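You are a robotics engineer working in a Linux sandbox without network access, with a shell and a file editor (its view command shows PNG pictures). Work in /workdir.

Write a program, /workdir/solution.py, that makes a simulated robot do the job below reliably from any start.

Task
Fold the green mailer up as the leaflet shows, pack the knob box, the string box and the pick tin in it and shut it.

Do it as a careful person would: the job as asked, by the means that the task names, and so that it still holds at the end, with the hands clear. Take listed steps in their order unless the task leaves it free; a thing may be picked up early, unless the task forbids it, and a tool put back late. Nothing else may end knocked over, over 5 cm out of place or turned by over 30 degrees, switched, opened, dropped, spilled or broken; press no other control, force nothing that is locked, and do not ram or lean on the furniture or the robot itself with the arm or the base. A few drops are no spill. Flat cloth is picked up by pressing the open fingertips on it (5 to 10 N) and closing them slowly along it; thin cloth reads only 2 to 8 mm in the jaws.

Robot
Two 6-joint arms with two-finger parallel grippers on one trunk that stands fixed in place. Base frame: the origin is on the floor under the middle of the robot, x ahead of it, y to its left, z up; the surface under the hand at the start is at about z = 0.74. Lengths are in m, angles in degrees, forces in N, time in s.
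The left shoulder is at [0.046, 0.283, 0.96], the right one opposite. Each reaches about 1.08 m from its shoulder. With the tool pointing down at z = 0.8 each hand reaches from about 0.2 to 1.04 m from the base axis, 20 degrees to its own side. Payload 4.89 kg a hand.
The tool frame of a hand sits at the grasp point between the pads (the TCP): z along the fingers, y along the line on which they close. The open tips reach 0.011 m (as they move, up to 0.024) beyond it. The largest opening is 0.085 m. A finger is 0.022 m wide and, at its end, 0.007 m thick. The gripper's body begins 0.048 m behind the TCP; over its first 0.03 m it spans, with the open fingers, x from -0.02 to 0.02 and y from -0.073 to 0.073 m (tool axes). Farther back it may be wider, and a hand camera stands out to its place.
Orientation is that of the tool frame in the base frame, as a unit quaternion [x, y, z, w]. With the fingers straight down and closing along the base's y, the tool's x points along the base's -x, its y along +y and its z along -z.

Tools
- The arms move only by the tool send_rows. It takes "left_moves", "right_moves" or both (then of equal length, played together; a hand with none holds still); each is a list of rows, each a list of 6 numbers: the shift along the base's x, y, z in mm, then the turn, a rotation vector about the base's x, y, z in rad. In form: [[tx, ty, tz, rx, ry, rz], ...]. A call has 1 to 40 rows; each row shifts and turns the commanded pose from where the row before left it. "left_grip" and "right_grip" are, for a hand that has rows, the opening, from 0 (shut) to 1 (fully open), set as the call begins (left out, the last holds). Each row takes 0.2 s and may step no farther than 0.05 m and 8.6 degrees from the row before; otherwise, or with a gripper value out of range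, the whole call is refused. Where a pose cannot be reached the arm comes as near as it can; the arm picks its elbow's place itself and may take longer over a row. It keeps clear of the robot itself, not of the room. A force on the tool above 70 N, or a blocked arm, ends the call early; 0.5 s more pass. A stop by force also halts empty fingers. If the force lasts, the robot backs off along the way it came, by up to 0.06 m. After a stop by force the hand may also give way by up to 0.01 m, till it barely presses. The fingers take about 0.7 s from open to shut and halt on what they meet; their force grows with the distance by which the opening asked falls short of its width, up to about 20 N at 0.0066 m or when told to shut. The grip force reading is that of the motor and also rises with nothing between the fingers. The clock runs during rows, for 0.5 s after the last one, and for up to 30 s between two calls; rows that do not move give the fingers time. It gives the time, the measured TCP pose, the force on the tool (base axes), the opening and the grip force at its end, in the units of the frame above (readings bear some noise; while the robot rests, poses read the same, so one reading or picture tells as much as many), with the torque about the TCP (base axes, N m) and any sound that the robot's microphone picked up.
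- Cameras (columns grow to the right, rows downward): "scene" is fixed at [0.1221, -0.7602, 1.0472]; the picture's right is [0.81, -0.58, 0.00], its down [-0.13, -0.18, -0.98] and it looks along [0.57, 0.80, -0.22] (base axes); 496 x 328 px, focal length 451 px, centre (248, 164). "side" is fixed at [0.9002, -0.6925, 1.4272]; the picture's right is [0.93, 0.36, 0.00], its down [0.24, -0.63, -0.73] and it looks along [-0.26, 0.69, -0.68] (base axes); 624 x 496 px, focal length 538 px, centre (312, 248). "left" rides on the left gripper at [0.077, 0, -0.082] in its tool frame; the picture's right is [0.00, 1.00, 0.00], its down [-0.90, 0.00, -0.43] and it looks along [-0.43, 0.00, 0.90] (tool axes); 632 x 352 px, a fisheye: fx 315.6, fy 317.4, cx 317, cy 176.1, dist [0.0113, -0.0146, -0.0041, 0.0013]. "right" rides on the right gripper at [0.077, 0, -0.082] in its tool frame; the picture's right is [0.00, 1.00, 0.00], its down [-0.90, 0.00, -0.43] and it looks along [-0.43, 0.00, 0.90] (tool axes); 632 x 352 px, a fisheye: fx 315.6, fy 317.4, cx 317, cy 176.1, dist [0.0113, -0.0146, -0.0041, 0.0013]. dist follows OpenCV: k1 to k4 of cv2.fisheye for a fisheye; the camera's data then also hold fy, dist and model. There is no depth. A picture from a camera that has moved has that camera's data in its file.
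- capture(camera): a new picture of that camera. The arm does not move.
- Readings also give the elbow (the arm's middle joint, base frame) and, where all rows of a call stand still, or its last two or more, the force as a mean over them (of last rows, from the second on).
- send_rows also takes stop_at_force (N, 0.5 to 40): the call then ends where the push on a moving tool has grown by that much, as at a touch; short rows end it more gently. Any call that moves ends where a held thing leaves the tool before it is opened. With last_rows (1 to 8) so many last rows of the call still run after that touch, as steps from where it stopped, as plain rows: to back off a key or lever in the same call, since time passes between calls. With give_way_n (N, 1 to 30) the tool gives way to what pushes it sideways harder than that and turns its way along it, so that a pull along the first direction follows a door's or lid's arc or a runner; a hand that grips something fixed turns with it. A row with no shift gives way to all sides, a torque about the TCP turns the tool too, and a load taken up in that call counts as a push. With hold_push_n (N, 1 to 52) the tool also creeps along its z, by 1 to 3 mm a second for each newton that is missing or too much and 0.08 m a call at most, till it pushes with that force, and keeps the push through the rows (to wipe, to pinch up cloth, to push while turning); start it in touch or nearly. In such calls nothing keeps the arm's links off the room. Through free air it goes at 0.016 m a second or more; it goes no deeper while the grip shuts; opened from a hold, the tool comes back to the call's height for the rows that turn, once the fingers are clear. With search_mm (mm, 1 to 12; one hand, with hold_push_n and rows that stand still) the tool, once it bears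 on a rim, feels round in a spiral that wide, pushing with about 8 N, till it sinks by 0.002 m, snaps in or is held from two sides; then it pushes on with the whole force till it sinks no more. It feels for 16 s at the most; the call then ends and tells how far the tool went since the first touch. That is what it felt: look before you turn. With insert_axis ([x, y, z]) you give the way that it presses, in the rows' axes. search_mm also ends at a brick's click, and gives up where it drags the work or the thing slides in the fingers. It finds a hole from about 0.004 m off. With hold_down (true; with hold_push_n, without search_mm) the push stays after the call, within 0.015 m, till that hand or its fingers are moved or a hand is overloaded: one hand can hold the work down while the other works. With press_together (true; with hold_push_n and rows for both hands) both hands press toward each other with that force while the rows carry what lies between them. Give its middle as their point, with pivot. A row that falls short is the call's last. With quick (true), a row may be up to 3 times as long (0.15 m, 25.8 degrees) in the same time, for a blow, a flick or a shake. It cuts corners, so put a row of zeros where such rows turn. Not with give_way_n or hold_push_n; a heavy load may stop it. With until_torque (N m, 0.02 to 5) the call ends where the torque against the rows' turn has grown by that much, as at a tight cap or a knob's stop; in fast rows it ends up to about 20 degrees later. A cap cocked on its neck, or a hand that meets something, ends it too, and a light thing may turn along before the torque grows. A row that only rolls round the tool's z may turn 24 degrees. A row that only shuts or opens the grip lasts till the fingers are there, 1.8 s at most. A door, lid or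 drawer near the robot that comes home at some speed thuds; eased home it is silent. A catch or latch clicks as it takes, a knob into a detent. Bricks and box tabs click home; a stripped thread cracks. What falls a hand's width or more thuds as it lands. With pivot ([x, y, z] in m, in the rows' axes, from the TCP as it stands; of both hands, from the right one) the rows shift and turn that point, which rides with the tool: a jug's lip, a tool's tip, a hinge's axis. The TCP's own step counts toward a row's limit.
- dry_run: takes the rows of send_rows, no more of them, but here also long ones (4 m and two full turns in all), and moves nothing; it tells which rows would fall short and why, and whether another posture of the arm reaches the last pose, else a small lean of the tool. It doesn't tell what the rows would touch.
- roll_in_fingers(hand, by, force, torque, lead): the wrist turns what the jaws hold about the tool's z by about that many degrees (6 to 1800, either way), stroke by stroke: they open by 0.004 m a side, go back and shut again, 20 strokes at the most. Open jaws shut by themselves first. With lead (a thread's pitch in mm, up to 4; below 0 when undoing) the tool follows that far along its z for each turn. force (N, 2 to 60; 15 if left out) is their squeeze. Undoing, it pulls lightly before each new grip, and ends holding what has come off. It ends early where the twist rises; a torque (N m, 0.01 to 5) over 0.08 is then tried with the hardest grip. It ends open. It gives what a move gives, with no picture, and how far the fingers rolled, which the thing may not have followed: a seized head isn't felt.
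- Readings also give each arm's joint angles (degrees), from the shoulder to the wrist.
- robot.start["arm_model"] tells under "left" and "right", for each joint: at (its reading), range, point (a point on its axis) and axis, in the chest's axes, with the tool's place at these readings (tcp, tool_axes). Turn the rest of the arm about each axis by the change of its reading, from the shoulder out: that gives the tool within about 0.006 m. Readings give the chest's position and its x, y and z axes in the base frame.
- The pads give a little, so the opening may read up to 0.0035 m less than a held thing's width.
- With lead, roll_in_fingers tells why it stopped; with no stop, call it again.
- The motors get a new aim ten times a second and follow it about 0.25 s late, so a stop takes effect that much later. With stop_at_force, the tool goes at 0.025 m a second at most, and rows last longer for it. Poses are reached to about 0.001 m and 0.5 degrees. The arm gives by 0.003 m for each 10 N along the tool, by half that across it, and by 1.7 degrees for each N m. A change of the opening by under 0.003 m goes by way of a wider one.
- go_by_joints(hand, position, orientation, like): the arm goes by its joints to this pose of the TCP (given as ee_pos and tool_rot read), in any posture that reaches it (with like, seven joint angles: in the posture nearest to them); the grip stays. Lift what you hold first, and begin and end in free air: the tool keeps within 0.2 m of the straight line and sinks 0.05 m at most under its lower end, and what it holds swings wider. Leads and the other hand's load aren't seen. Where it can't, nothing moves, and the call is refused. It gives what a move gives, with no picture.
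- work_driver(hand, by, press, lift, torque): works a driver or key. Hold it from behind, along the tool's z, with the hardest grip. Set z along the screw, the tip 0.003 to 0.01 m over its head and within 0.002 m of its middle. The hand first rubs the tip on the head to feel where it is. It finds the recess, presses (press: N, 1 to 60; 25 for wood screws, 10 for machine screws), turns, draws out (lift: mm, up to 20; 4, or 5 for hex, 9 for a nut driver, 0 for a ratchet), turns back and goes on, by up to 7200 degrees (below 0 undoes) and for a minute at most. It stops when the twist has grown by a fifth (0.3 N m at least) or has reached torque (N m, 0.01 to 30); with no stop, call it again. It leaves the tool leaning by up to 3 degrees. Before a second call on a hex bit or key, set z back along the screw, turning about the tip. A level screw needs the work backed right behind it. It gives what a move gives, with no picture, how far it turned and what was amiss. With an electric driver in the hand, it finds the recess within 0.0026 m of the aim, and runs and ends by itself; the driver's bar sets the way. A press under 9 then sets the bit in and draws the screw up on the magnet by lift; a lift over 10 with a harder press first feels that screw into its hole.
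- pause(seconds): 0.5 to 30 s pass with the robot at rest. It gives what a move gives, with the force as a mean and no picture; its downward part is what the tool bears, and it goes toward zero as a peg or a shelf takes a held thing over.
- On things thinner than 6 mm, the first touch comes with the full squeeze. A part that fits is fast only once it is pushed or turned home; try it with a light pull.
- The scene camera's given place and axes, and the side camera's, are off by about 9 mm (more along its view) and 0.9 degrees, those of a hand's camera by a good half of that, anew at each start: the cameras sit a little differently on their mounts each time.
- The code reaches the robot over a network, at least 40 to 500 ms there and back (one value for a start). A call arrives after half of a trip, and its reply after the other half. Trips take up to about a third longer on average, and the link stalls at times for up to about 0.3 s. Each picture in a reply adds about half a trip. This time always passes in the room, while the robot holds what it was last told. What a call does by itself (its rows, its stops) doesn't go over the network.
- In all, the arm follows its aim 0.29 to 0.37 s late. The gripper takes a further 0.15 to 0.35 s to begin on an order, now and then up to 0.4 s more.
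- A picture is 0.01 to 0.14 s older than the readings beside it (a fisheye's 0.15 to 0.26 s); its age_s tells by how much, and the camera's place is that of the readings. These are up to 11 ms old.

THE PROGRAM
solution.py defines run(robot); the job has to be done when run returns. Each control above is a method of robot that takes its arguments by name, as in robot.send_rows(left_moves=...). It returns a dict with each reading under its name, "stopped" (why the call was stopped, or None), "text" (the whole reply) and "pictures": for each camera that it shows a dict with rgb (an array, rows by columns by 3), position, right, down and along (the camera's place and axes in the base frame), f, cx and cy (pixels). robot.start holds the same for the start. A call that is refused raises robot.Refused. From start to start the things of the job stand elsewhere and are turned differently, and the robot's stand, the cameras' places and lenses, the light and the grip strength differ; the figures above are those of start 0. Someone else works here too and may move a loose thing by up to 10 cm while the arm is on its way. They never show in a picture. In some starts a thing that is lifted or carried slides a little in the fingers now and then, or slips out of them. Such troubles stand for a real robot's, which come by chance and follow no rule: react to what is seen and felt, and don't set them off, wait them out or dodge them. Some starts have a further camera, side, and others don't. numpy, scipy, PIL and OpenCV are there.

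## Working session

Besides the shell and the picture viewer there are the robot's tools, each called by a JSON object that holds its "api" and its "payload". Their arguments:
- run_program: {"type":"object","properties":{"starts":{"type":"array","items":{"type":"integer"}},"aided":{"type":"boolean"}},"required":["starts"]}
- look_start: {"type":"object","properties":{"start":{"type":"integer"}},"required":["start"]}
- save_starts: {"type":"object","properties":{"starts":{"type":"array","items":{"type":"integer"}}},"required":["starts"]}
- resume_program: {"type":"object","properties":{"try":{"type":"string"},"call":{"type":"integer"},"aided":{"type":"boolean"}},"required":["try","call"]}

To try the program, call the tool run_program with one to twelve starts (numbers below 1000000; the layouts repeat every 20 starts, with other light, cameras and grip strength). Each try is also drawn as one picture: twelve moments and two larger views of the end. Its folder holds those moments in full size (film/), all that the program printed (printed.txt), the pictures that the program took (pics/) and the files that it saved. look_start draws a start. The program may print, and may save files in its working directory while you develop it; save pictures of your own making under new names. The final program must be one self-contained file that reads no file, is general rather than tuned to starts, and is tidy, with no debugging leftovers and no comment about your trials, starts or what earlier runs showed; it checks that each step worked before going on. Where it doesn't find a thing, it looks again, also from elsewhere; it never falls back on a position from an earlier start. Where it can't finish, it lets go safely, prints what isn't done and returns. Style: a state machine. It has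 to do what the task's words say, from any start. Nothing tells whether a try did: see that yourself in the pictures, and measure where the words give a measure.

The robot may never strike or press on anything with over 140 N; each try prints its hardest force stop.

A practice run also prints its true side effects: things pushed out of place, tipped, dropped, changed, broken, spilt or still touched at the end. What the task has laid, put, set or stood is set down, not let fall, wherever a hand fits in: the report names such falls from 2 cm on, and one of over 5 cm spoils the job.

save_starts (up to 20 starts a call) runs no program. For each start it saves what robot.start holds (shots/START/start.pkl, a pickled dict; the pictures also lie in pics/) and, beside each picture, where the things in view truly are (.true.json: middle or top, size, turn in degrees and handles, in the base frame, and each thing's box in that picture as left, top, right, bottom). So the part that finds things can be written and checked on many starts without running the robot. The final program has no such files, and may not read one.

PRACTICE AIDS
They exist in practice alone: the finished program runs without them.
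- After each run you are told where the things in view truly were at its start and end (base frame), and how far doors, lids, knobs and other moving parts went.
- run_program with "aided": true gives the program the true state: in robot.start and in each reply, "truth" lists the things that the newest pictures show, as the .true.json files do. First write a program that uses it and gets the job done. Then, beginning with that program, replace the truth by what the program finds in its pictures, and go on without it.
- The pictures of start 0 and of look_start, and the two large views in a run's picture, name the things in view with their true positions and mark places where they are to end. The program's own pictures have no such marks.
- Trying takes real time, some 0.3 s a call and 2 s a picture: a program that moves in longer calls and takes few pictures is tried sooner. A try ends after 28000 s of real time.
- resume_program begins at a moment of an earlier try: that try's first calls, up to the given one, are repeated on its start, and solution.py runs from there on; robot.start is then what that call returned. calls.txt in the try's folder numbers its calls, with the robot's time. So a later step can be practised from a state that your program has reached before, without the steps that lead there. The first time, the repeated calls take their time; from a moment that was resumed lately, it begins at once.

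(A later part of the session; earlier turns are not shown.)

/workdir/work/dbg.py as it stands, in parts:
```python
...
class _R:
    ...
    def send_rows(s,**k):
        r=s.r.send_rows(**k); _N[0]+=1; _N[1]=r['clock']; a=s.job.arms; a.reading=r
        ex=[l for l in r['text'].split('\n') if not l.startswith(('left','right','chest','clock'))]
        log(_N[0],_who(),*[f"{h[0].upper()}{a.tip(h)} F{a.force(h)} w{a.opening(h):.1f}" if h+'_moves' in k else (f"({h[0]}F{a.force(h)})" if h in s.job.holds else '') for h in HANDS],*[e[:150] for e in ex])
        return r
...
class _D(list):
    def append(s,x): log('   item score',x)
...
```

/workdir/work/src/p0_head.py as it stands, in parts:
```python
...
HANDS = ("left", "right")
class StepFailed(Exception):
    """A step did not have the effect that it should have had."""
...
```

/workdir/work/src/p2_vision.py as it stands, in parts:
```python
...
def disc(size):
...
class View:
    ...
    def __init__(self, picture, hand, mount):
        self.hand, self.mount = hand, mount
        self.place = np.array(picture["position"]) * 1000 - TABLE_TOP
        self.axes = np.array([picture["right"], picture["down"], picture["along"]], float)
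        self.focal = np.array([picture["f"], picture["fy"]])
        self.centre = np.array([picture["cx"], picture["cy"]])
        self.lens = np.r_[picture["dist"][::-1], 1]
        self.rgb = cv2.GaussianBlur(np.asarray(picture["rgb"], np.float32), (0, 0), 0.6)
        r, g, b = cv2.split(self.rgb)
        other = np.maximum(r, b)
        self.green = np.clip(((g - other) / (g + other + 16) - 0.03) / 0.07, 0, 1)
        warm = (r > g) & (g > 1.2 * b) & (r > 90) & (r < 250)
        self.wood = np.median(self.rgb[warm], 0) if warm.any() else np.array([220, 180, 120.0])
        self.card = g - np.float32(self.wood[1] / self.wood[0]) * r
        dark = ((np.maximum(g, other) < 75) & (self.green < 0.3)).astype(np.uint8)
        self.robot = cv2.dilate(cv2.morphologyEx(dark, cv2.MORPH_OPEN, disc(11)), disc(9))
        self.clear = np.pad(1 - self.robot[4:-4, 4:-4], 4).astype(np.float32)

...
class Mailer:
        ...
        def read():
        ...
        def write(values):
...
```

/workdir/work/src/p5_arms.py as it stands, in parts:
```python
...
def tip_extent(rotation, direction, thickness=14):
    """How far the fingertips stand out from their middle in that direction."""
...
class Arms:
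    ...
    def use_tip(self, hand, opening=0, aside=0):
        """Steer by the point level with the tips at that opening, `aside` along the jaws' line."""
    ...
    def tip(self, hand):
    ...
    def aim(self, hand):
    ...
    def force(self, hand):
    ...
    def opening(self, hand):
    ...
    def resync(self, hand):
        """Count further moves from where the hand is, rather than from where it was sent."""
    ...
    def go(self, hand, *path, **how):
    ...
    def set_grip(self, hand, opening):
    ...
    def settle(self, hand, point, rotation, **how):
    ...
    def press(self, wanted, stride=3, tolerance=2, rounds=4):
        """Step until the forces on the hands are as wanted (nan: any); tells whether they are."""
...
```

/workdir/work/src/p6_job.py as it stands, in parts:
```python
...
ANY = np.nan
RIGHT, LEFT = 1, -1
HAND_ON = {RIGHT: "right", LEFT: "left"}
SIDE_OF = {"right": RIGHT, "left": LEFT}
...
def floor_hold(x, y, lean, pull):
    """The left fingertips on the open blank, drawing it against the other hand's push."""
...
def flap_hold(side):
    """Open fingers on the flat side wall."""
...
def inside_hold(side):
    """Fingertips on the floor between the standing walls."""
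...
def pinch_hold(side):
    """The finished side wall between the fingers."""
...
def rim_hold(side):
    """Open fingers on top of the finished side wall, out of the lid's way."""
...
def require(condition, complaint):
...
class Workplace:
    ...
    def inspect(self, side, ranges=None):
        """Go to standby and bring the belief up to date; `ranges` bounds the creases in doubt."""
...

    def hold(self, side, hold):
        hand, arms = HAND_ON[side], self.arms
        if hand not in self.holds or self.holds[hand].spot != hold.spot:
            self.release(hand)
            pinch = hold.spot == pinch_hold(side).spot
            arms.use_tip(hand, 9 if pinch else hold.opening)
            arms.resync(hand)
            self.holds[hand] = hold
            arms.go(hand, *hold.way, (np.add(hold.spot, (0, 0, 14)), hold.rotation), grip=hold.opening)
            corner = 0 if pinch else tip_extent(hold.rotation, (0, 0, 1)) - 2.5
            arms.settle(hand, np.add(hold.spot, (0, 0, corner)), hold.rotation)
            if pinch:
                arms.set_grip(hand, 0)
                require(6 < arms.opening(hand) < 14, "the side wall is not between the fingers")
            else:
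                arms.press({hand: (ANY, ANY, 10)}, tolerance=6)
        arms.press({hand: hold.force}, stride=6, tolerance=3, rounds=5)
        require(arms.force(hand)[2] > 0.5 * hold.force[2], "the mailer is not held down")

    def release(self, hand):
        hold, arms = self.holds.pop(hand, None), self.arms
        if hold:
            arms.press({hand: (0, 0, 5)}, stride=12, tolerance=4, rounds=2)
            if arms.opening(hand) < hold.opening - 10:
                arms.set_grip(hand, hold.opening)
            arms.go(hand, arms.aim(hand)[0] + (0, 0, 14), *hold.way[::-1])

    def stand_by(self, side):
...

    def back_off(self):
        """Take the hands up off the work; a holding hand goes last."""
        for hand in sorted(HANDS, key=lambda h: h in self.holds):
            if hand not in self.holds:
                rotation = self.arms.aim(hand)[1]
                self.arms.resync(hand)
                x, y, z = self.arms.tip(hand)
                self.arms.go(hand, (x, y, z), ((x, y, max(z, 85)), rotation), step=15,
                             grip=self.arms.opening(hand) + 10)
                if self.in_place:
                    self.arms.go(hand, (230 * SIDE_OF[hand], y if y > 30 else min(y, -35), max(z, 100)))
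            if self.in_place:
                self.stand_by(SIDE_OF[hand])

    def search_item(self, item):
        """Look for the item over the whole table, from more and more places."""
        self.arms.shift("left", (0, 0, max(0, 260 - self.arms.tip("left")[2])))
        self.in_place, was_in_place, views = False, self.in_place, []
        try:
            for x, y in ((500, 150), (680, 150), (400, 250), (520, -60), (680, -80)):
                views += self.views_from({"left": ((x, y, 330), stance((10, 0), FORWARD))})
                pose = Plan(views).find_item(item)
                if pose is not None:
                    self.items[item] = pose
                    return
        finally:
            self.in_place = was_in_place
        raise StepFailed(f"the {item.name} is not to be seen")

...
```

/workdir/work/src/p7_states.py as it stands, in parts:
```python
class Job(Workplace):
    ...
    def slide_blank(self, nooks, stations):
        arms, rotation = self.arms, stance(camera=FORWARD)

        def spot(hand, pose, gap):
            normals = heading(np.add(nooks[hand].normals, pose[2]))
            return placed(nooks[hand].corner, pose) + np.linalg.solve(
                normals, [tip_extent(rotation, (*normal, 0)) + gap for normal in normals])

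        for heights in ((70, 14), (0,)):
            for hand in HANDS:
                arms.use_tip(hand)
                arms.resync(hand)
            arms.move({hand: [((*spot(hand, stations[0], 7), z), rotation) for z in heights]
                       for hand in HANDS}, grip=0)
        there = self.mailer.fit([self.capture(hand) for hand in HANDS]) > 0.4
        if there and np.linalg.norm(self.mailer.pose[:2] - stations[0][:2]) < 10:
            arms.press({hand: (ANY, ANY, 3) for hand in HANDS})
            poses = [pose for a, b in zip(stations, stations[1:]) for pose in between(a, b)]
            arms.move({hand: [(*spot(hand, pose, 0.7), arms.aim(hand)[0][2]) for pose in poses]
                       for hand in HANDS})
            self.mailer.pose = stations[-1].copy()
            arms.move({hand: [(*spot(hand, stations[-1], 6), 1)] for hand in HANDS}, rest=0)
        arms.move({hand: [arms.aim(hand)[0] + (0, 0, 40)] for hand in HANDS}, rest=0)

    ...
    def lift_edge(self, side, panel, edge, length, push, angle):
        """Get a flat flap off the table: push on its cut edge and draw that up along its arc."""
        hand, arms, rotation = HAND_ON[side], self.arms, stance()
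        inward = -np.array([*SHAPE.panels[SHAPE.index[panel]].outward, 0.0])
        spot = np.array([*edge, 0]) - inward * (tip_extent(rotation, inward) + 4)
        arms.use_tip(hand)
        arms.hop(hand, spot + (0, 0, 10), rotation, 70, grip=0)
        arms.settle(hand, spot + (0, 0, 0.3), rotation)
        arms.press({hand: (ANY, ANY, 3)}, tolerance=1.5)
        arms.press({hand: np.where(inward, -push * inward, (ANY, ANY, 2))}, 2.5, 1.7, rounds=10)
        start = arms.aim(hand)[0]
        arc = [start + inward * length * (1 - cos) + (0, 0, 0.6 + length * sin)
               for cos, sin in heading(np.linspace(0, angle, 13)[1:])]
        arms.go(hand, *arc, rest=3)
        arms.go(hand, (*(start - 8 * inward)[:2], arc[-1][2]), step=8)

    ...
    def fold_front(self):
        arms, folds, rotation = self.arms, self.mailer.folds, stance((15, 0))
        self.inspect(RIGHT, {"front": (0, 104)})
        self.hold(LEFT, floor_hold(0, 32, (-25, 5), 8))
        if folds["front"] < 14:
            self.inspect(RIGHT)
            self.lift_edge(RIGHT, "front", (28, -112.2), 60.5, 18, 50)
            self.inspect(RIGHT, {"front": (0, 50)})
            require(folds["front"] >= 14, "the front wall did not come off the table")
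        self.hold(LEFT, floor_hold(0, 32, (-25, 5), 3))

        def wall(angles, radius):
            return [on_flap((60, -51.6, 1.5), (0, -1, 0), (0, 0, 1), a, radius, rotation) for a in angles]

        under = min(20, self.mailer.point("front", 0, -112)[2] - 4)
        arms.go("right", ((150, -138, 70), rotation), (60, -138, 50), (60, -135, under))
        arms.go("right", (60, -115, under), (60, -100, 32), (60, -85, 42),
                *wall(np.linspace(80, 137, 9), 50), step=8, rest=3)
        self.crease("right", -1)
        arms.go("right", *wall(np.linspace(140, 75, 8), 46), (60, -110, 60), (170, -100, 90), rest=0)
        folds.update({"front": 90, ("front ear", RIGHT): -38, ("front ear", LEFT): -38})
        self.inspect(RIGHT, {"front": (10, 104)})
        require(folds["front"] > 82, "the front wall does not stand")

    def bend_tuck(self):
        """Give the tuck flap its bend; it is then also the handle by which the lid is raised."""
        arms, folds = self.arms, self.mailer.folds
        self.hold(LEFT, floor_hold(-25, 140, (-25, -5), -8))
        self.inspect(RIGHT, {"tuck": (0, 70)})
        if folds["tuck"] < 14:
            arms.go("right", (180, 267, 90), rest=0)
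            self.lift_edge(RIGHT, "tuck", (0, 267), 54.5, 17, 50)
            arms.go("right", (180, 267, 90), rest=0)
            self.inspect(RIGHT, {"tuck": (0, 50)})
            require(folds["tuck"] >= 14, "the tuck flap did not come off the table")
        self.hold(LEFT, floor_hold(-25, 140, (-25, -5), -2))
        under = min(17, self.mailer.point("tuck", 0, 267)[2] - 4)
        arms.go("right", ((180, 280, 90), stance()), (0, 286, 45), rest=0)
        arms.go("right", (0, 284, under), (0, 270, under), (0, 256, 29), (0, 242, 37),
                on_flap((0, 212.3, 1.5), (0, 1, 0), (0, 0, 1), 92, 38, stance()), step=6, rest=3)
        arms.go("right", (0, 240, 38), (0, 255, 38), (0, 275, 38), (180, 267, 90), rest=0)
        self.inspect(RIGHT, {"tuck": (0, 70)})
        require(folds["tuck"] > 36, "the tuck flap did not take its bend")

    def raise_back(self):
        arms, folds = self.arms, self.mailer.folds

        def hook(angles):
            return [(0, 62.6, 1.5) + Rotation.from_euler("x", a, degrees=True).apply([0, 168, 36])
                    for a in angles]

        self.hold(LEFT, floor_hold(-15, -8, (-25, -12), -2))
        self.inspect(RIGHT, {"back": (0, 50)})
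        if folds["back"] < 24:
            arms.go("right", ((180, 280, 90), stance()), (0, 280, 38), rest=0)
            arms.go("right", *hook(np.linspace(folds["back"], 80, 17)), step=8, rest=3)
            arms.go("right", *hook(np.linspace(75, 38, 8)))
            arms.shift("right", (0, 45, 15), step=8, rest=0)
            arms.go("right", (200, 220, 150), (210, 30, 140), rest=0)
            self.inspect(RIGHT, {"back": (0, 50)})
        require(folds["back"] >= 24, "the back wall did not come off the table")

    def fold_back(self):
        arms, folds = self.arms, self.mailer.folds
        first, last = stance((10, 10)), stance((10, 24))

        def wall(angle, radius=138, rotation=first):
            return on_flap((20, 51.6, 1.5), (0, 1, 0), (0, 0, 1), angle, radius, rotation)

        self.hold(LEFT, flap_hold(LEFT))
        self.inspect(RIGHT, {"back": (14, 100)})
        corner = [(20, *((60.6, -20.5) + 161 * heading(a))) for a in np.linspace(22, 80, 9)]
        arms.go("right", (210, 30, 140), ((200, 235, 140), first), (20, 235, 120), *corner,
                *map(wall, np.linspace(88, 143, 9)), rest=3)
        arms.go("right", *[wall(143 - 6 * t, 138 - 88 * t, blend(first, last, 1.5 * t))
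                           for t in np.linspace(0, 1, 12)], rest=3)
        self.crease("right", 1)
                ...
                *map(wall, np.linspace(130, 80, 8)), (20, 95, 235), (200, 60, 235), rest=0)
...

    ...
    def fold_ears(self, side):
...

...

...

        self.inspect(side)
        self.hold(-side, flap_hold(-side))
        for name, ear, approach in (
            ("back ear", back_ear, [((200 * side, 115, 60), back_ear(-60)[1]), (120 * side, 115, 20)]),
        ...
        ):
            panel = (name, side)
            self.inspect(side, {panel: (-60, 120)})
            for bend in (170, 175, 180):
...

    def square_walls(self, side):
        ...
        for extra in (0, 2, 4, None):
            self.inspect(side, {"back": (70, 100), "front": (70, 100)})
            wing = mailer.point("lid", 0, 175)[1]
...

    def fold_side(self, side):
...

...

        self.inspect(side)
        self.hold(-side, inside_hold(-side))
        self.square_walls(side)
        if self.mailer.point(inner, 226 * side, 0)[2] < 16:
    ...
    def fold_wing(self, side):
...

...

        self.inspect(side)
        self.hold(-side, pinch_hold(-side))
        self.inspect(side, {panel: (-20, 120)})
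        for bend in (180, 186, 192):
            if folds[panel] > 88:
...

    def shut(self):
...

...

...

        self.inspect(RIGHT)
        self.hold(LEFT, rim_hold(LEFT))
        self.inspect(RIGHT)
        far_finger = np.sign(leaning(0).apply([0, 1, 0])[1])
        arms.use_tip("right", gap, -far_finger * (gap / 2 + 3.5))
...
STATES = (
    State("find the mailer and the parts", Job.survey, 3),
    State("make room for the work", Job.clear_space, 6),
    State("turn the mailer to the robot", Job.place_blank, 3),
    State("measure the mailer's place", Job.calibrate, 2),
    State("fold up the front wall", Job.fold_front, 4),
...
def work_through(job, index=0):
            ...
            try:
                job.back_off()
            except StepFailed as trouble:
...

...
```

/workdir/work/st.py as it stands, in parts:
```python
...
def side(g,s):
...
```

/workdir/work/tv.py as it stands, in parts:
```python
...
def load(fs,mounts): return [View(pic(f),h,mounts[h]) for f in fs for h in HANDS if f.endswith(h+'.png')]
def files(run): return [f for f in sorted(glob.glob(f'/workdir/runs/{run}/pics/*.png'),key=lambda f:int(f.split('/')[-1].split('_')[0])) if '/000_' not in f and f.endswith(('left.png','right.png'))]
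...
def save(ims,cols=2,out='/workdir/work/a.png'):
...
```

View /workdir/runs/038_start114/film.png

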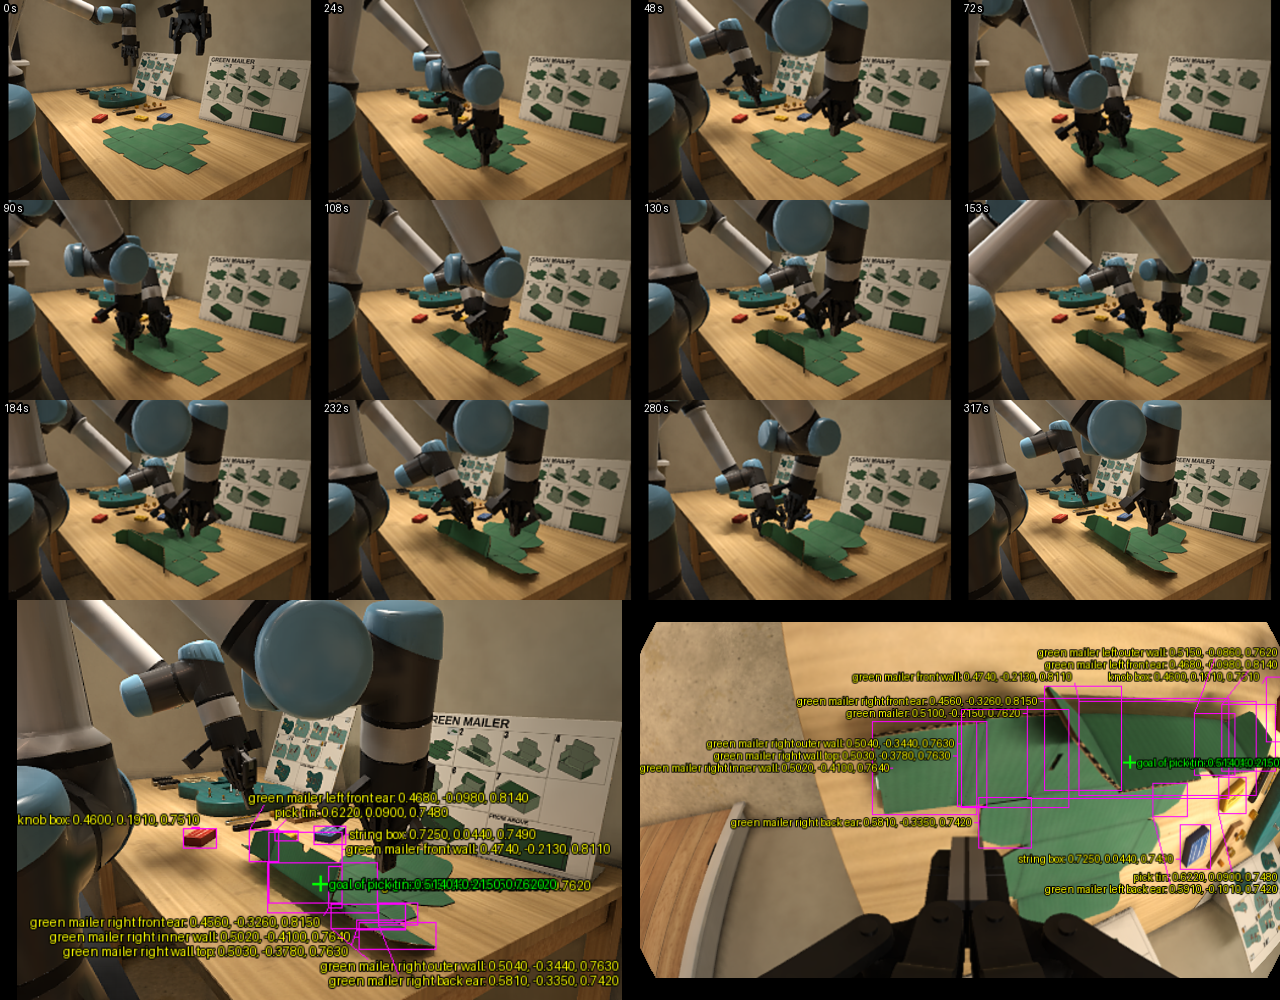

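```bash
cd /workdir/work; cat tv.py; python - <<'E'
from tv import *
import cv2
a=cv2.imread('/workdir/runs/038_start103/pics/028_left.png'); 
v=load('/workdir/runs/038_start103/pics/028_left.png')
b=a.copy(); b[v.robot>0]=b[v.robot>0]//2+np.uint8([0,0,120])
cv2.imwrite('a.png',np.hstack([a,b]))
E
```

```text
import glob,json,time,sys,numpy as np,cv2
from PIL import Image
np.set_printoptions(precision=1,suppress=True,linewidth=200)
for f in sorted(glob.glob('/workdir/work/src/p[0-4]*.py')): exec(compile(open(f).read(),f,'exec'))
def pic(f):
    d=json.load(open(f.replace('.png','.json'))); d['rgb']=np.array(Image.open(f).convert('RGB')); return d
def load(fs,mounts): return [View(pic(f),h,mounts[h]) for f in fs for h in HANDS if f.endswith(h+'.png')]
def files(run): return [f for f in sorted(glob.glob(f'/workdir/runs/{run}/pics/*.png'),key=lambda f:int(f.split('/')[-1].split('_')[0])) if '/000_' not in f and f.endswith(('left.png','right.png'))]
def draw(v,m,k=2):
    im=cv2.resize(v.rgb.clip(0,255).astype(np.uint8),None,fx=k,fy=k,interpolation=cv2.INTER_CUBIC)
    o,l,p,n=v.mailer_edges(m.frames())
    if len(o):
        s,ok=v.green_ends(p,n,2.5)
        for q,a,b in zip(p,s,ok): cv2.circle(im,tuple(np.rint((q+.5)*k-.5).astype(int)),1,(255,255,255) if b and abs(a)<1.5 else (255,0,255),-1)
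    return im
def save(ims,cols=2,out='/workdir/work/a.png'):
    ims=list(ims)+[np.zeros_like(ims[0])]*(-len(ims)%cols)
    Image.fromarray(np.vstack([np.hstack(ims[i:i+cols]) for i in range(0,len(ims),cols)])).save(out)
DEBUG=[]
def truth(s):
    seen={}
    for f in glob.glob(f"/workdir/shots/{s%20}/pics/*.true.json"):
        for t in json.load(open(f))["things"]:
            if "yaw" in t and "centre" in t: seen[t["name"]]=np.array([t["centre"][0]*1000,t["centre"][1]*1000,t["yaw"]])
    return seenTraceback (most recent call last):
  File "<stdin>", line 4, in <module>
TypeError: load() missing 1 required positional argument: 'mounts'
```

View /workdir/work/a.png

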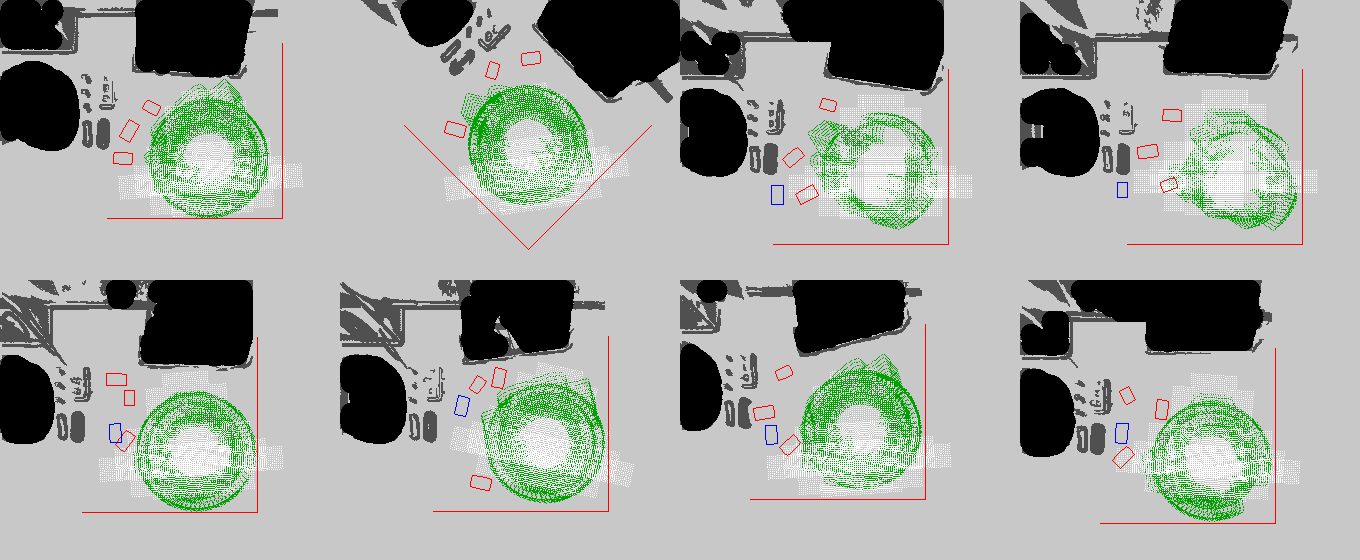

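```bash
cd /workdir/work; python - <<'E'
from tv import *
fs=files('038_start103'); print([f.split('/')[-1] for f in fs][:12])
M={h:np.zeros(6) for h in HANDS}
ims=[]
for v in load(fs[6:8],M):
    b=v.rgb.astype(np.uint8); e=cv2.morphologyEx(v.robot,cv2.MORPH_GRADIENT,disc(3))>0; b[e]=(255,0,255); ims.append(b)
save(ims)
E
```

```text
['003_left.png', '004_right.png', '007_left.png', '008_right.png', '010_left.png', '011_right.png', '015_left.png', '028_left.png', '034_left.png', '046_left.png', '049_right.png', '050_left.png']
```

View /workdir/work/a.png

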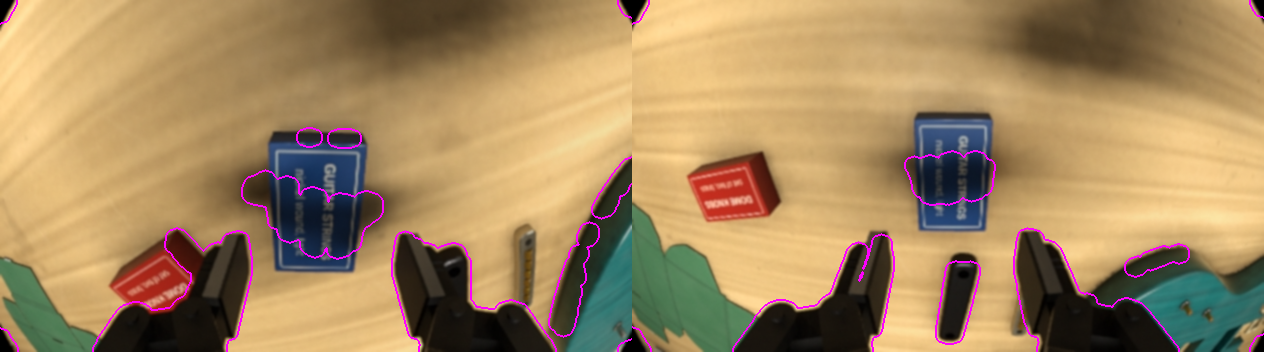

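```bash
cd /workdir/work; grep -E "^1[3-9] " ../runs/038_start103/log.txt | cut -c1-130; python - <<'E'
def sub(p,*pairs):
    s=open('src/'+p).read()
    for a,b in pairs:
        assert s.count(a)==1,(p,a,s.count(a)); s=s.replace(a,b)
    open('src/'+p,'w').write(s)
open('ed.py','w').write('''def sub(p,*pairs):
    p='/workdir/work/src/'+p; s=open(p).read()
    for a,b in pairs:
        assert s.count(a)==1,(p,a,s.count(a)); s=s.replace(a,b)
    open(p,'w').write(s)
def cut(p,a,b,new):
    p='/workdir/work/src/'+p; s=open(p).read(); assert s.count(a)==1,(a,s.count(a))
    i=s.index(a); j=s.index(b,i+1) if b else len(s); open(p,'w').write(s[:i]+new+s[j:])
''')
from ed import *
sub('p2_vision.py',("""        dark = ((np.maximum(g, other) < 75) & (self.green < 0.3)).astype(np.uint8)
""","""        dark = np.uint8((np.maximum(g, other) < 75) & (self.green < 0.3) & (b < r + 12) & (r < 2 * g + 8))
"""))
cut('p6_job.py',"    def hold(self, side, hold):","    def release(self",'''    def holding(self, hand, hold):
        return (hand in self.holds and self.holds[hand].spot == hold.spot
                and np.linalg.norm((self.arms.tip(hand) - hold.spot)[:2]) < 8)

    def hold(self, side, hold):
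        hand, arms = HAND_ON[side], self.arms
        if not self.holding(hand, hold):
            self.release(hand)
            pinch = hold.spot == pinch_hold(side).spot
            arms.use_tip(hand, 9 if pinch else hold.opening)
            arms.resync(hand)
            self.holds[hand] = hold
            arms.go(hand, *hold.way, (np.add(hold.spot, (0, 0, 14)), hold.rotation), grip=hold.opening)
            corner = 0 if pinch else tip_extent(hold.rotation, (0, 0, 1)) - 2.5
            arms.settle(hand, np.add(hold.spot, (0, 0, corner)), hold.rotation, step=5)
            if pinch:
                arms.set_grip(hand, 0)
            else:
                arms.press({hand: (ANY, ANY, 10)}, tolerance=6)
            if abs(arms.opening(hand) - (10 if pinch else hold.opening)) > 4:
                self.release(hand)
                raise StepFailed("the fingers missed their place on the mailer")
        arms.press({hand: hold.force}, stride=6, tolerance=3, rounds=5)
        require(arms.force(hand)[2] > 0.5 * hold.force[2], "the mailer is not held down")

    def steady(self, side, hold, ranges=None):
        """Hold the mailer down with the other hand, and look at it with the hand on this side."""
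        for _ in range(3):
            self.hold(-side, hold)
            self.inspect(side, ranges)
            if self.holding(HAND_ON[-side], hold):
                return
        raise StepFailed("the mailer does not stay under the fingers")

''')
cut('p6_job.py',"    def back_off(self):","    def search_item",'''    def back_off(self, let_go):
        """Take the free hands up off the work and then, if told to let go, a holding hand too."""
        arms = self.arms
        for hand in sorted(HANDS, key=lambda h: h in self.holds):
            if hand not in self.holds:
                rotation = arms.aim(hand)[1]
                arms.resync(hand)
                x, y, z = arms.tip(hand)
                arms.go(hand, (x, y, z), ((x, y, max(z, 85)), rotation), step=15, grip=arms.opening(hand) + 10)
                if self.in_place:
                    arms.go(hand, (230 * SIDE_OF[hand], y if y > 30 else min(y, -35), max(z, 100)))
            if self.in_place and (let_go or hand not in self.holds):
                self.stand_by(SIDE_OF[hand])

''')
sub('p7_states.py',
("""        for heights in ((70, 14), (0,)):
""","""        for heights, step in (((70, 14), 30), ((0.5,), 3)):
"""),
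("""                       for hand in HANDS}, grip=0)
        there""","""                       for hand in HANDS}, step, grip=0)
        there"""),
("""for pose in poses]
                       for hand in HANDS})""","""for pose in poses]
                       for hand in HANDS}, step=4.5)"""),
("stations[-1], 6), 1)] for hand in HANDS}, rest=0)","stations[-1], 6), 2)] for hand in HANDS}, 4, rest=0)"),
("spot + (0, 0, 0.3), rotation)","spot + (0, 0, 0.3), rotation, step=3)"),
("""        self.hold(LEFT, floor_hold(0, 32, (-25, 5), 8))
        if folds["front"] < 14:
            self.inspect(RIGHT)
""","""        self.steady(RIGHT, floor_hold(0, 32, (-25, 5), 8), {"front": (0, 104)})
        if folds["front"] < 14:
"""),
("""        self.inspect(RIGHT, {"front": (0, 104)})
        self.steady""","""        self.steady"""),
("""        self.hold(LEFT, floor_hold(-25, 140, (-25, -5), -8))
        self.inspect(RIGHT, {"tuck": (0, 70)})
""","""        self.steady(RIGHT, floor_hold(-25, 140, (-25, -5), -8), {"tuck": (0, 70)})
"""),
("""        self.hold(LEFT, floor_hold(-15, -8, (-25, -12), -2))
        self.inspect(RIGHT, {"back": (0, 50)})
""","""        self.steady(RIGHT, floor_hold(-15, -8, (-25, -12), -2), {"back": (0, 50)})
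"""),
("""        self.hold(LEFT, flap_hold(LEFT))
        self.inspect(RIGHT, {"back": (14, 100)})
""","""        if folds["back"] < 45:  # The lid's weight would tip the mailer over while no hand is on it.
            self.hold(RIGHT, flap_hold(RIGHT)._replace(force=(ANY, ANY, 10)))
        self.steady(RIGHT, flap_hold(LEFT), {"back": (14, 100)})
"""),
("""        self.inspect(side)
        self.hold(-side, flap_hold(-side))
""","""        self.inspect(side)
"""),
("""            panel = (name, side)
            self.inspect(side, {panel: (-60, 120)})""","""            panel = (name, side)
            self.steady(side, flap_hold(-side), {panel: (-60, 120)})"""),
("""            self.inspect(side, {"back": (70, 100), "front": (70, 100)})""","""            self.steady(side, inside_hold(-side), {"back": (70, 100), "front": (70, 100)})"""),
("""        self.hold(-side, inside_hold(-side))
        self.square""","""        self.square"""),
("""        self.hold(-side, pinch_hold(-side))
        self.inspect(side, {panel: (-20, 120)})
""","""        self.steady(side, pinch_hold(-side), {panel: (-20, 120)})
"""),
("""        self.hold(LEFT, rim_hold(LEFT))
        self.inspect(RIGHT)
""","""        self.steady(RIGHT, rim_hold(LEFT))
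"""),
("job.back_off()","job.back_off(let_go=job.attempt == STATES[index].tries)"))
E
sed -i "s/not l.startswith(('left','right','chest','clock'))/not l.startswith(('left','right','chest','clock','stops so'))/" dbg.py; python mk.py --fails 2
```

```text
13 PIC left
14 clear_space1064/pick/settle L[439.4 208.4  32.2] F[ 0.5 -0.  -0.5] w62.5 
15 clear_space1064/pick/settle L[439.  206.2   3.1] F[ 0.3  0.1 -0.2] w62.5 
16 clear_space1064/pick/set_grip L[439.  206.2   3.3] F[-0.1 -0.   0.2] w45.9 
17 clear_space1064/pick/carry L[439.6 207.9  39.5] F[ 0.1  0.  -0.2] w45.9 
18 clear_space1066/carry L[431.4 253.2  14.5] F[ 0.3 -0.2 -0.6] w45.9 
19 clear_space1067/set_down/carry L[433.3 256.8   3.3] F[-0.6  0.3  6. ] w45.9  stopped in row 7 (left hand): the force on the too
```

{"api": "run_program", "payload": {"starts": [100,109,114], "aided": true}}

```text
start 100: the program ran to its end; ended at 106 s after 47 calls; force stops 2, the hardest at 70 N; side effects: none; picture: runs/039_start100/film.png
truly, at the start (base frame, m): green mailer middle [0.695, -0.131, 0.741], turned 134.0 degrees; knob box middle [0.563, 0.145, 0.751], turned 85.0 degrees; green mailer inside top [0.692, -0.134, 0.743], turned 134.0 degrees; string box middle [0.674, 0.119, 0.749], turned 151.0 degrees; pick tin middle [0.766, 0.03, 0.748], turned 64.0 degrees; tailpiece middle [0.66, 0.22, 0.746], turned -93.0 degrees; thumbwheel middle [0.79, 0.21, 0.765], turned -90.0 degrees; saddle bridge middle [0.66, 0.283, 0.747], turned -87.0 degrees; dome knob middle [0.76, 0.283, 0.749], turned -90.0 degrees; thumbwheel middle [0.83, 0.21, 0.765], turned -90.0 degrees; dome knob middle [0.818, 0.283, 0.749], turned -90.0 degrees; thumbwheel block middle [0.83, 0.21, 0.754], turned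 -90.0 degrees; switch tip middle [0.87, 0.21, 0.763], turned -90.0 degrees; green mailer left lid wing middle [0.654, -0.322, 0.741], turned to 0.0 degrees (shut 90.0, open 0.0); dome knob middle [0.876, 0.283, 0.749], turned -90.0 degrees; green mailer left back ear middle [0.718, -0.271, 0.741], turned to 0.0 degrees (shut 90.0, open 0.0)
truly, at the end (base frame, m): green mailer middle [0.555, -0.159, 0.742], turned -165.0 degrees; knob box middle [0.563, 0.145, 0.751], turned 85.0 degrees; green mailer inside top [0.556, -0.163, 0.743], turned -165.0 degrees; string box middle [0.674, 0.119, 0.749], turned 151.0 degrees; pick tin middle [0.766, 0.03, 0.748], turned 64.0 degrees; green mailer left front ear middle [0.648, -0.052, 0.742], turned to -0.0 degrees (shut 90.0, open 0.0); green mailer right lid wing middle [0.49, -0.344, 0.742], turned to 1.3 degrees (shut 90.0, open 0.0); green mailer left wall top middle [0.712, -0.118, 0.742], turned to 0.1 degrees (shut 90.0, open 0.0); green mailer left outer wall middle [0.679, -0.126, 0.742], turned to -0.0 degrees (shut 90.0, open 0.0); green mailer left inner wall middle [0.744, -0.109, 0.742], turned to 0.1 degrees (shut 90.0, open 0.0); green mailer tuck flap middle [0.615, -0.391, 0.742], turned to 0.6 degrees (shut 90.0, open 0.0); green mailer lid middle [0.596, -0.316, 0.742], turned to 0.0 degrees (shut 90.0, open 0.0); green mailer right back ear middle [0.461, -0.267, 0.742], turned to 0.5 degrees (shut 90.0, open 0.0); green mailer left back ear middle [0.689, -0.207, 0.742], turned to 0.4 degrees (shut 90.0, open 0.0); green mailer front wall middle [0.534, -0.08, 0.742], turned to 0.0 degrees (shut 90.0, open 0.0); green mailer back wall middle [0.575, -0.239, 0.742], turned to -0.1 degrees (shut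 90.0, open 0.0)
truly, parts that move: green mailer left lid wing turns from 90 (shut) to 0 (open) degrees: 0 at the start, 0 to 1.3 on the way, 0.3 at the end; green mailer left back ear turns from 90 (shut) to 0 (open) degrees: 0 at the start, 0 to 0.5 on the way, 0.4 at the end; green mailer lid turns from 90 (shut) to 0 (open) degrees: -0 at the start, -0 to 0.1 on the way, 0 at the end; green mailer tuck flap turns from 90 (shut) to 0 (open) degrees: -0 at the start, -0 to 0.6 on the way, 0.6 at the end; green mailer right lid wing turns from 90 (shut) to 0 (open) degrees: 0 at the start, 0 to 1.4 on the way, 1.3 at the end; green mailer right inner wall turns from 90 (shut) to 0 (open) degrees: -0 at the start, -0.1 to -0 on the way, -0 at the end; green mailer right wall top turns from 90 (shut) to 0 (open) degrees: -0 at the start, -0.1 to -0 on the way, 0 at the end; green mailer right front ear turns from 90 (shut) to 0 (open) degrees: -0 at the start, -0.1 to -0 on the way, 0 at the end
Could not turn the mailer to the robot: a move was stopped (stopped in row 39 (right hand): the force on the tool passed its limit at 70 N (the readings are from after the stop); the commanded pose is now the measured one).
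Could not turn the mailer to the robot: a move was stopped (stopped in row 9 (right hand): the force on the tool passed its limit at 70 N (the readings are from after the stop); the commanded pose is now the measured one).
stop

start 109: the program ran to its end; ended at 708 s after 304 calls; force stops 0; side effects: parts box is still touched; picture: runs/039_start109/film.png
truly, at the start (base frame, m): green mailer middle [0.539, -0.17, 0.741], turned 50.0 degrees; knob box middle [0.555, 0.136, 0.751], turned -38.0 degrees; green mailer inside top [0.536, -0.168, 0.743], turned 50.0 degrees; string box middle [0.799, 0.172, 0.749], turned -91.0 degrees; pick tin middle [0.726, 0.119, 0.748], turned -3.0 degrees; thumbwheel middle [0.74, 0.31, 0.765], turned -90.0 degrees; thumbwheel middle [0.78, 0.31, 0.765], turned -90.0 degrees; tailpiece middle [0.61, 0.32, 0.746], turned -93.0 degrees; thumbwheel block middle [0.78, 0.31, 0.754], turned -90.0 degrees; switch tip middle [0.82, 0.31, 0.763], turned -90.0 degrees; dome knob middle [0.71, 0.383, 0.749], turned -90.0 degrees; saddle bridge middle [0.61, 0.383, 0.747], turned -87.0 degrees; dome knob middle [0.768, 0.383, 0.749], turned -90.0 degrees; green mailer left front ear middle [0.524, -0.312, 0.741], turned to -0.0 degrees (shut 90.0, open 0.0); green mailer right inner wall middle [0.665, -0.021, 0.741], turned to -0.0 degrees (shut 90.0, open 0.0); dome knob middle [0.826, 0.383, 0.749], turned -90.0 degrees
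truly, at the end (base frame, m): green mailer middle [0.481, -0.128, 0.741], turned -88.0 degrees; knob box middle [0.588, 0.175, 0.751], turned 4.0 degrees; green mailer inside top [0.485, -0.128, 0.743], turned -88.0 degrees; string box middle [0.799, 0.172, 0.749], turned -91.0 degrees; pick tin middle [0.726, 0.119, 0.748], turned -3.0 degrees; green mailer front wall middle [0.43, -0.13, 0.772], turned to 90.3 degrees (shut 90.0, open 0.0); green mailer left front ear middle [0.449, -0.035, 0.77], turned to 90.1 degrees (shut 90.0, open 0.0); green mailer left back ear middle [0.507, -0.034, 0.771], turned to 94.9 degrees (shut 90.0, open 0.0); green mailer back wall middle [0.534, -0.126, 0.772], turned to 88.6 degrees (shut 90.0, open 0.0); green mailer left outer wall middle [0.476, 0.001, 0.742], turned to 0.2 degrees (shut 90.0, open 0.0); green mailer lid middle [0.535, -0.126, 0.852], turned to 0.7 degrees (shut 90.0, open 0.0); green mailer right wall top middle [0.487, -0.265, 0.793], turned to 27.0 degrees (shut 90.0, open 0.0); green mailer right inner wall middle [0.486, -0.239, 0.808], turned to 76.5 degrees (shut 90.0, open 0.0); green mailer right lid wing middle [0.539, -0.235, 0.852], turned to 0.5 degrees (shut 90.0, open 0.0); green mailer left wall top middle [0.474, 0.034, 0.742], turned to 0.1 degrees (shut 90.0, open 0.0); green mailer left lid wing middle [0.53, -0.017, 0.852], turned to 0.1 degrees (shut 90.0, open 0.0)
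truly, parts that move: green mailer left front ear turns from 90 (shut) to 0 (open) degrees: -0 at the start, -68.3 to 167.8 on the way, 90.1 at the end; green mailer right inner wall turns from 90 (shut) to 0 (open) degrees: -0 at the start, -0 to 137.6 on the way, 76.5 at the end; green mailer front wall turns from 90 (shut) to 0 (open) degrees: 0 at the start, 0 to 158.2 on the way, 90.3 at the end; green mailer left outer wall turns from 90 (shut) to 0 (open) degrees: -0 at the start, -0.9 to 0.2 on the way, 0.2 at the end; green mailer left wall top turns from 90 (shut) to 0 (open) degrees: -0 at the start, -0.1 to 1.9 on the way, 0.1 at the end; green mailer left inner wall turns from 90 (shut) to 0 (open) degrees: -0 at the start, -0 to 0.1 on the way, 0 at the end; green mailer left back ear turns from 90 (shut) to 0 (open) degrees: 0 at the start, -60.5 to 172 on the way, 94.9 at the end; green mailer right lid wing turns from 90 (shut) to 0 (open) degrees: 0 at the start, 0 to 0.6 on the way, 0.5 at the end
Could not lock the right side wall: the side wall did not lock.
Could not lock the right side wall: the side wall did not come off the table.
stop

start 114: the program ran to its end; ended at 477 s after 239 calls; force stops 0; side effects: parts box is still touched; picture: runs/039_start114/film.png
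truly, at the start (base frame, m): green mailer middle [0.493, -0.163, 0.741], turned -82.0 degrees; knob box middle [0.46, 0.191, 0.751], turned -141.0 degrees; green mailer inside top [0.497, -0.163, 0.743], turned -82.0 degrees; string box middle [0.725, 0.044, 0.749], turned 26.0 degrees; pick tin middle [0.622, 0.09, 0.748], turned 115.0 degrees; dome knob middle [0.71, 0.283, 0.749], turned -90.0 degrees; thumbwheel middle [0.74, 0.21, 0.765], turned -90.0 degrees; dome knob middle [0.768, 0.283, 0.749], turned -90.0 degrees; saddle bridge middle [0.61, 0.283, 0.747], turned -87.0 degrees; thumbwheel middle [0.78, 0.21, 0.765], turned -90.0 degrees; tailpiece middle [0.61, 0.22, 0.746], turned -93.0 degrees; thumbwheel block middle [0.78, 0.21, 0.754], turned -90.0 degrees; dome knob middle [0.826, 0.283, 0.749], turned -90.0 degrees; switch tip middle [0.82, 0.21, 0.763], turned -90.0 degrees; guitar body middle [0.703, 0.543, 0.772], turned -90.0 degrees; green mailer right wall top middle [0.516, -0.325, 0.741], turned to -0.0 degrees (shut 90.0, open 0.0)
truly, at the end (base frame, m): green mailer middle [0.492, -0.221, 0.741], turned -85.0 degrees; knob box middle [0.46, 0.191, 0.751], turned -141.0 degrees; green mailer inside top [0.496, -0.221, 0.743], turned -85.0 degrees; string box middle [0.725, 0.044, 0.749], turned 26.0 degrees; pick tin middle [0.622, 0.09, 0.748], turned 115.0 degrees; green mailer front wall middle [0.441, -0.226, 0.772], turned to 90.1 degrees (shut 90.0, open 0.0); green mailer left front ear middle [0.456, -0.13, 0.77], turned to 93.1 degrees (shut 90.0, open 0.0); green mailer left back ear middle [0.514, -0.126, 0.771], turned to 93.8 degrees (shut 90.0, open 0.0); green mailer back wall middle [0.544, -0.217, 0.772], turned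 to 89.0 degrees (shut 90.0, open 0.0); green mailer left outer wall middle [0.482, -0.093, 0.742], turned to 0.1 degrees (shut 90.0, open 0.0); green mailer lid middle [0.545, -0.217, 0.852], turned to 0.7 degrees (shut 90.0, open 0.0); green mailer right lid wing middle [0.554, -0.326, 0.853], turned to 0.3 degrees (shut 90.0, open 0.0); green mailer left wall top middle [0.479, -0.059, 0.742], turned to 1.1 degrees (shut 90.0, open 0.0); green mailer left lid wing middle [0.536, -0.108, 0.852], turned to 0.0 degrees (shut 90.0, open 0.0); green mailer right front ear middle [0.471, -0.317, 0.77], turned to 92.2 degrees (shut 90.0, open 0.0); green mailer right back ear middle [0.53, -0.314, 0.771], turned to 88.9 degrees (shut 90.0, open 0.0)
truly, parts that move: green mailer right wall top turns from 90 (shut) to 0 (open) degrees: -0 at the start, -1 to 12.3 on the way, -0.1 at the end; green mailer right outer wall turns from 90 (shut) to 0 (open) degrees: -0 at the start, -0.2 to 7.5 on the way, 7.5 at the end; green mailer right inner wall turns from 90 (shut) to 0 (open) degrees: -0 at the start, -0 to 45.5 on the way, 19.5 at the end; green mailer right back ear turns from 90 (shut) to 0 (open) degrees: 0 at the start, -66.1 to 167.6 on the way, 88.9 at the end; green mailer right front ear turns from 90 (shut) to 0 (open) degrees: -0 at the start, -68.1 to 168.7 on the way, 92.2 at the end; green mailer left inner wall turns from 90 (shut) to 0 (open) degrees: -0 at the start, -0 to -0 on the way, -0 at the end; green mailer front wall turns from 90 (shut) to 0 (open) degrees: 0 at the start, 0 to 158.1 on the way, 90.1 at the end; green mailer left wall top turns from 90 (shut) to 0 (open) degrees: -0 at the start, -0 to 1.9 on the way, 1.1 at the end
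Could not lock the right side wall: the side wall did not come off the table.
Could not lock the right side wall: the side wall did not come off the table.
stop
```

```bash
cd /workdir; grep -E "slide_blank|FAIL|PIC right green" runs/039_start100/log.txt | sed 's/place_blank[0-9]*\/slide_blank//' | cut -c1-150; grep -E "slide_blank|PIC right green" runs/039_start109/log.txt | sed 's/place_blank[0-9]*\/slide_blank//' | cut -c1-150 | head -24
```

```text
15  L[635.4  34.7  12.2] F[ 0.3 -0.3 -0.2] w0.0 R[ 610.7 -355.4   15.4] F[ 0.8 -0.  -0.3] w0.0
16  L[634.1  35.3  -0.3] F[-0.3 -0.1  0.3] w0.0 R[ 609.1 -357.5   -0.2] F[-0.2  0.5  2.3] w0.0
19 /press L[634.2  35.4  -0.3] F[0.3 0.1 0.2] w0.0 R[ 609.1 -357.4   -0.2] F[ 0.4 -0.3  2.5] w0.0
20 /press L[633.8  35.9  -0. ] F[ 0.9 -1.   2.3] w0.0 R[ 609.1 -357.5   -0.2] F[ 0.6 -0.3  2.2] w0.0
21  L[522.1 -16.2  -0.1] F[-0.7 -0.7  2. ] w0.0 R[ 508.2 -393.6   -0.3] F[-0.7  0.2  1.2] w0.0 stopped in row 39 (right hand): the force on the tool p
!! FAIL a move was stopped (stopped in row 39 (right hand): the force on the tool passed its limit at 70 N (the readings are from after the stop); the
25 PIC right green mailer[ 592. -169.  742.  135.    0.] lW=1.2
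27  L[526.7  -3.8  13.5] F[ 0.3  0.  -0.1] w0.2 R[ 510.9 -396.4   16.2] F[ 0.6  0.1 -0.6] w0.0
28  L[531.7  -1.6  -0. ] F[0.3 0.1 0.2] w0.2 R[ 509.4 -398.3   -0.3] F[1.  1.5 3.4] w0.0
31 /press L[532.4  -1.4   0.1] F[-1.1 -1.1  2.1] w0.2 R[ 509.5 -398.3   -0.3] F[-0.1  0.3  3. ] w0.0
32  L[418.  -88.7  -0.2] F[-0.8  3.8  2.9] w0.2 R[ 649.2 -378.6   -0.1] F[ 0.1 -3.5  4.1] w0.0
33  L[ 393.2 -131.1   -0. ] F[-0.1 -0.1  0.4] w0.2 R[ 697.4 -349.4   -0. ] F[-1.2 -1.5  3.7] w0.0
34  L[ 387.4 -128.     2.4] F[-0.1 -0.3  0.5] w0.2 R[ 703.  -352.1   -0.1] F[-0.4 -0.1  0.5] w0.0
35  L[ 387.3 -126.7   43.2] F[ 0.   0.6 -0.2] w0.2 R[ 703.9 -352.9   41.1] F[ 0.3 -0.9  0.2] w0.0
37 PIC right green mailer[ 556. -161.  742. -169.    0.]
39  L[698.8 -63.7  13.6] F[ 0.2 -0.2 -0.3] w0.2 R[ 493.4 -391.3   17. ] F[ 0.3 -0.2 -0.5] w0.0
40  L[699.5 -61.5   0.5] F[-0.3 -0.   0.2] w0.2 R[ 496.1 -395.9   -0.2] F[ 0.2 -0.4  1.4] w0.0
43 /press L[699.5 -61.5  -0. ] F[-0.  -0.3  1. ] w0.2 R[ 496.1 -395.9   -0.2] F[ 0.5 -0.8  1.7] w0.0
44 /press L[699.5 -61.5  -0. ] F[ 0.1 -0.2  1.1] w0.2 R[ 495.7 -396.1   -0.2] F[1.5 1.3 2.8] w0.0
45  L[685.8 -60.7  -0.1] F[-1.3  0.8  2.4] w0.2 R[ 512.1 -392.7   -0. ] F[ 0.6 -0.5  1. ] w0.0 stopped in row 9 (right hand): the force on the tool pa
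!! FAIL a move was stopped (stopped in row 9 (right hand): the force on the tool passed its limit at 70 N (the readings are from after the stop); the 
28  L[435.8  49.2  12.4] F[-0.   0.2 -0.3] w0.3 R[ 491.6 -342.5   11. ] F[ 0.2 -0.2 -0.4] w0.0
29  L[440.6  52.4   0.4] F[0.1 0.2 0. ] w0.3 R[ 487.8 -338.6    3. ] F[ 0.3 -0.1 -0.1] w0.0
32 /press L[440.5  52.4  -0.1] F[-0.3  0.1  1.5] w0.3 R[ 488.  -338.6    2.2] F[-0.1  0.2  0.1] w0.0
33 /press L[440.8  51.6  -0.1] F[-0.9  1.7  3.3] w0.3 R[ 487.9 -338.6    1. ] F[ 0.1 -0.1  0.1] w0.0
34 /press L[440.8  51.6  -0.1] F[-0.5  1.6  2.9] w0.3 R[ 487.8 -338.5    0.3] F[0.  0.2 0.1] w0.0
35 /press L[440.8  51.5  -0.1] F[-0.5  1.6  3.4] w0.3 R[ 487.8 -338.5   -0. ] F[ 0.  -0.4  1.9] w0.0
36  L[590.4  41.2  -0.2] F[-0.2  1.3  0.2] w0.3 R[ 368.4 -260.     2.6] F[ 1.9 -3.2  8.7] w0.0
37  L[647.1   6.9   1.9] F[-1.7  1.1  4.5] w0.3 R[ 336.9 -207.4    2.8] F[ 1.6 -3.   8.9] w0.0
38  L[654.3   8.7   2.2] F[ 0.8 -0.6 -0.1] w0.3 R[ 329.9 -211.1    4.8] F[ 0.2  0.4 -0.6] w0.0
39  L[654.5   8.8  41.1] F[ 0.2  0.  -0.3] w0.3 R[ 329.2 -212.8   47.6] F[ 1.1 -0.5  0.2] w0.0
41 PIC right green mailer[ 506. -186.  742.   -3.    0.]
43  L[409.8  37.6  15. ] F[ 0.6  0.2 -0.2] w0.3 R[ 661.6 -260.    13.9] F[ 0.4 -0.2 -0.1] w0.0
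44  L[414.4  36.6  -0.2] F[-1.6  0.8  3.6] w0.3 R[ 659.8 -262.4   -0.1] F[ 0.1 -0.1 -0.1] w0.0
47 /press L[414.4  36.6  -0.2] F[-1.8  0.9  3.6] w0.3 R[ 659.9 -262.4   -0.1] F[ 0.2 -0.   2.1] w0.0
48  L[571.7  46.7  -0. ] F[0.1 0.  0.1] w0.3 R[ 546.3 -329.8   -0. ] F[ 2.4 -0.2  2.9] w0.0
49  L[684.9 -38.9  -0.1] F[-0.5  0.9  3.4] w0.3 R[ 423.6 -307.4   -0.1] F[ 1.1 -1.5  2.9] w0.0
50  L[693.8 -17.6  -0.2] F[0.8 0.2 1.3] w0.3 R[ 428.1 -279.4   -0.1] F[-2.7 -2.3  5.1] w0.0
51  L[696.9 -11.1   0.5] F[ 0.4  0.2 -0.2] w0.3 R[ 423.1 -286.3   -0. ] F[-0.1  0.2  0.4] w0.0
52  L[695.8 -11.   42.2] F[-0.9  0.7  0. ] w0.3 R[ 424.  -287.7   40.1] F[-0.2 -0.1 -0.1] w0.0
54 PIC right green mailer[ 484. -128.  742.  -87.    0.]
173 PIC right green mailer[ -0.4  -0.5 742.    0.2   0. ] lBE=-28.4 B=92.7
226 PIC right green mailer[ -1.5  -1.  742.   -0.5   0. ] rT=0.4
```

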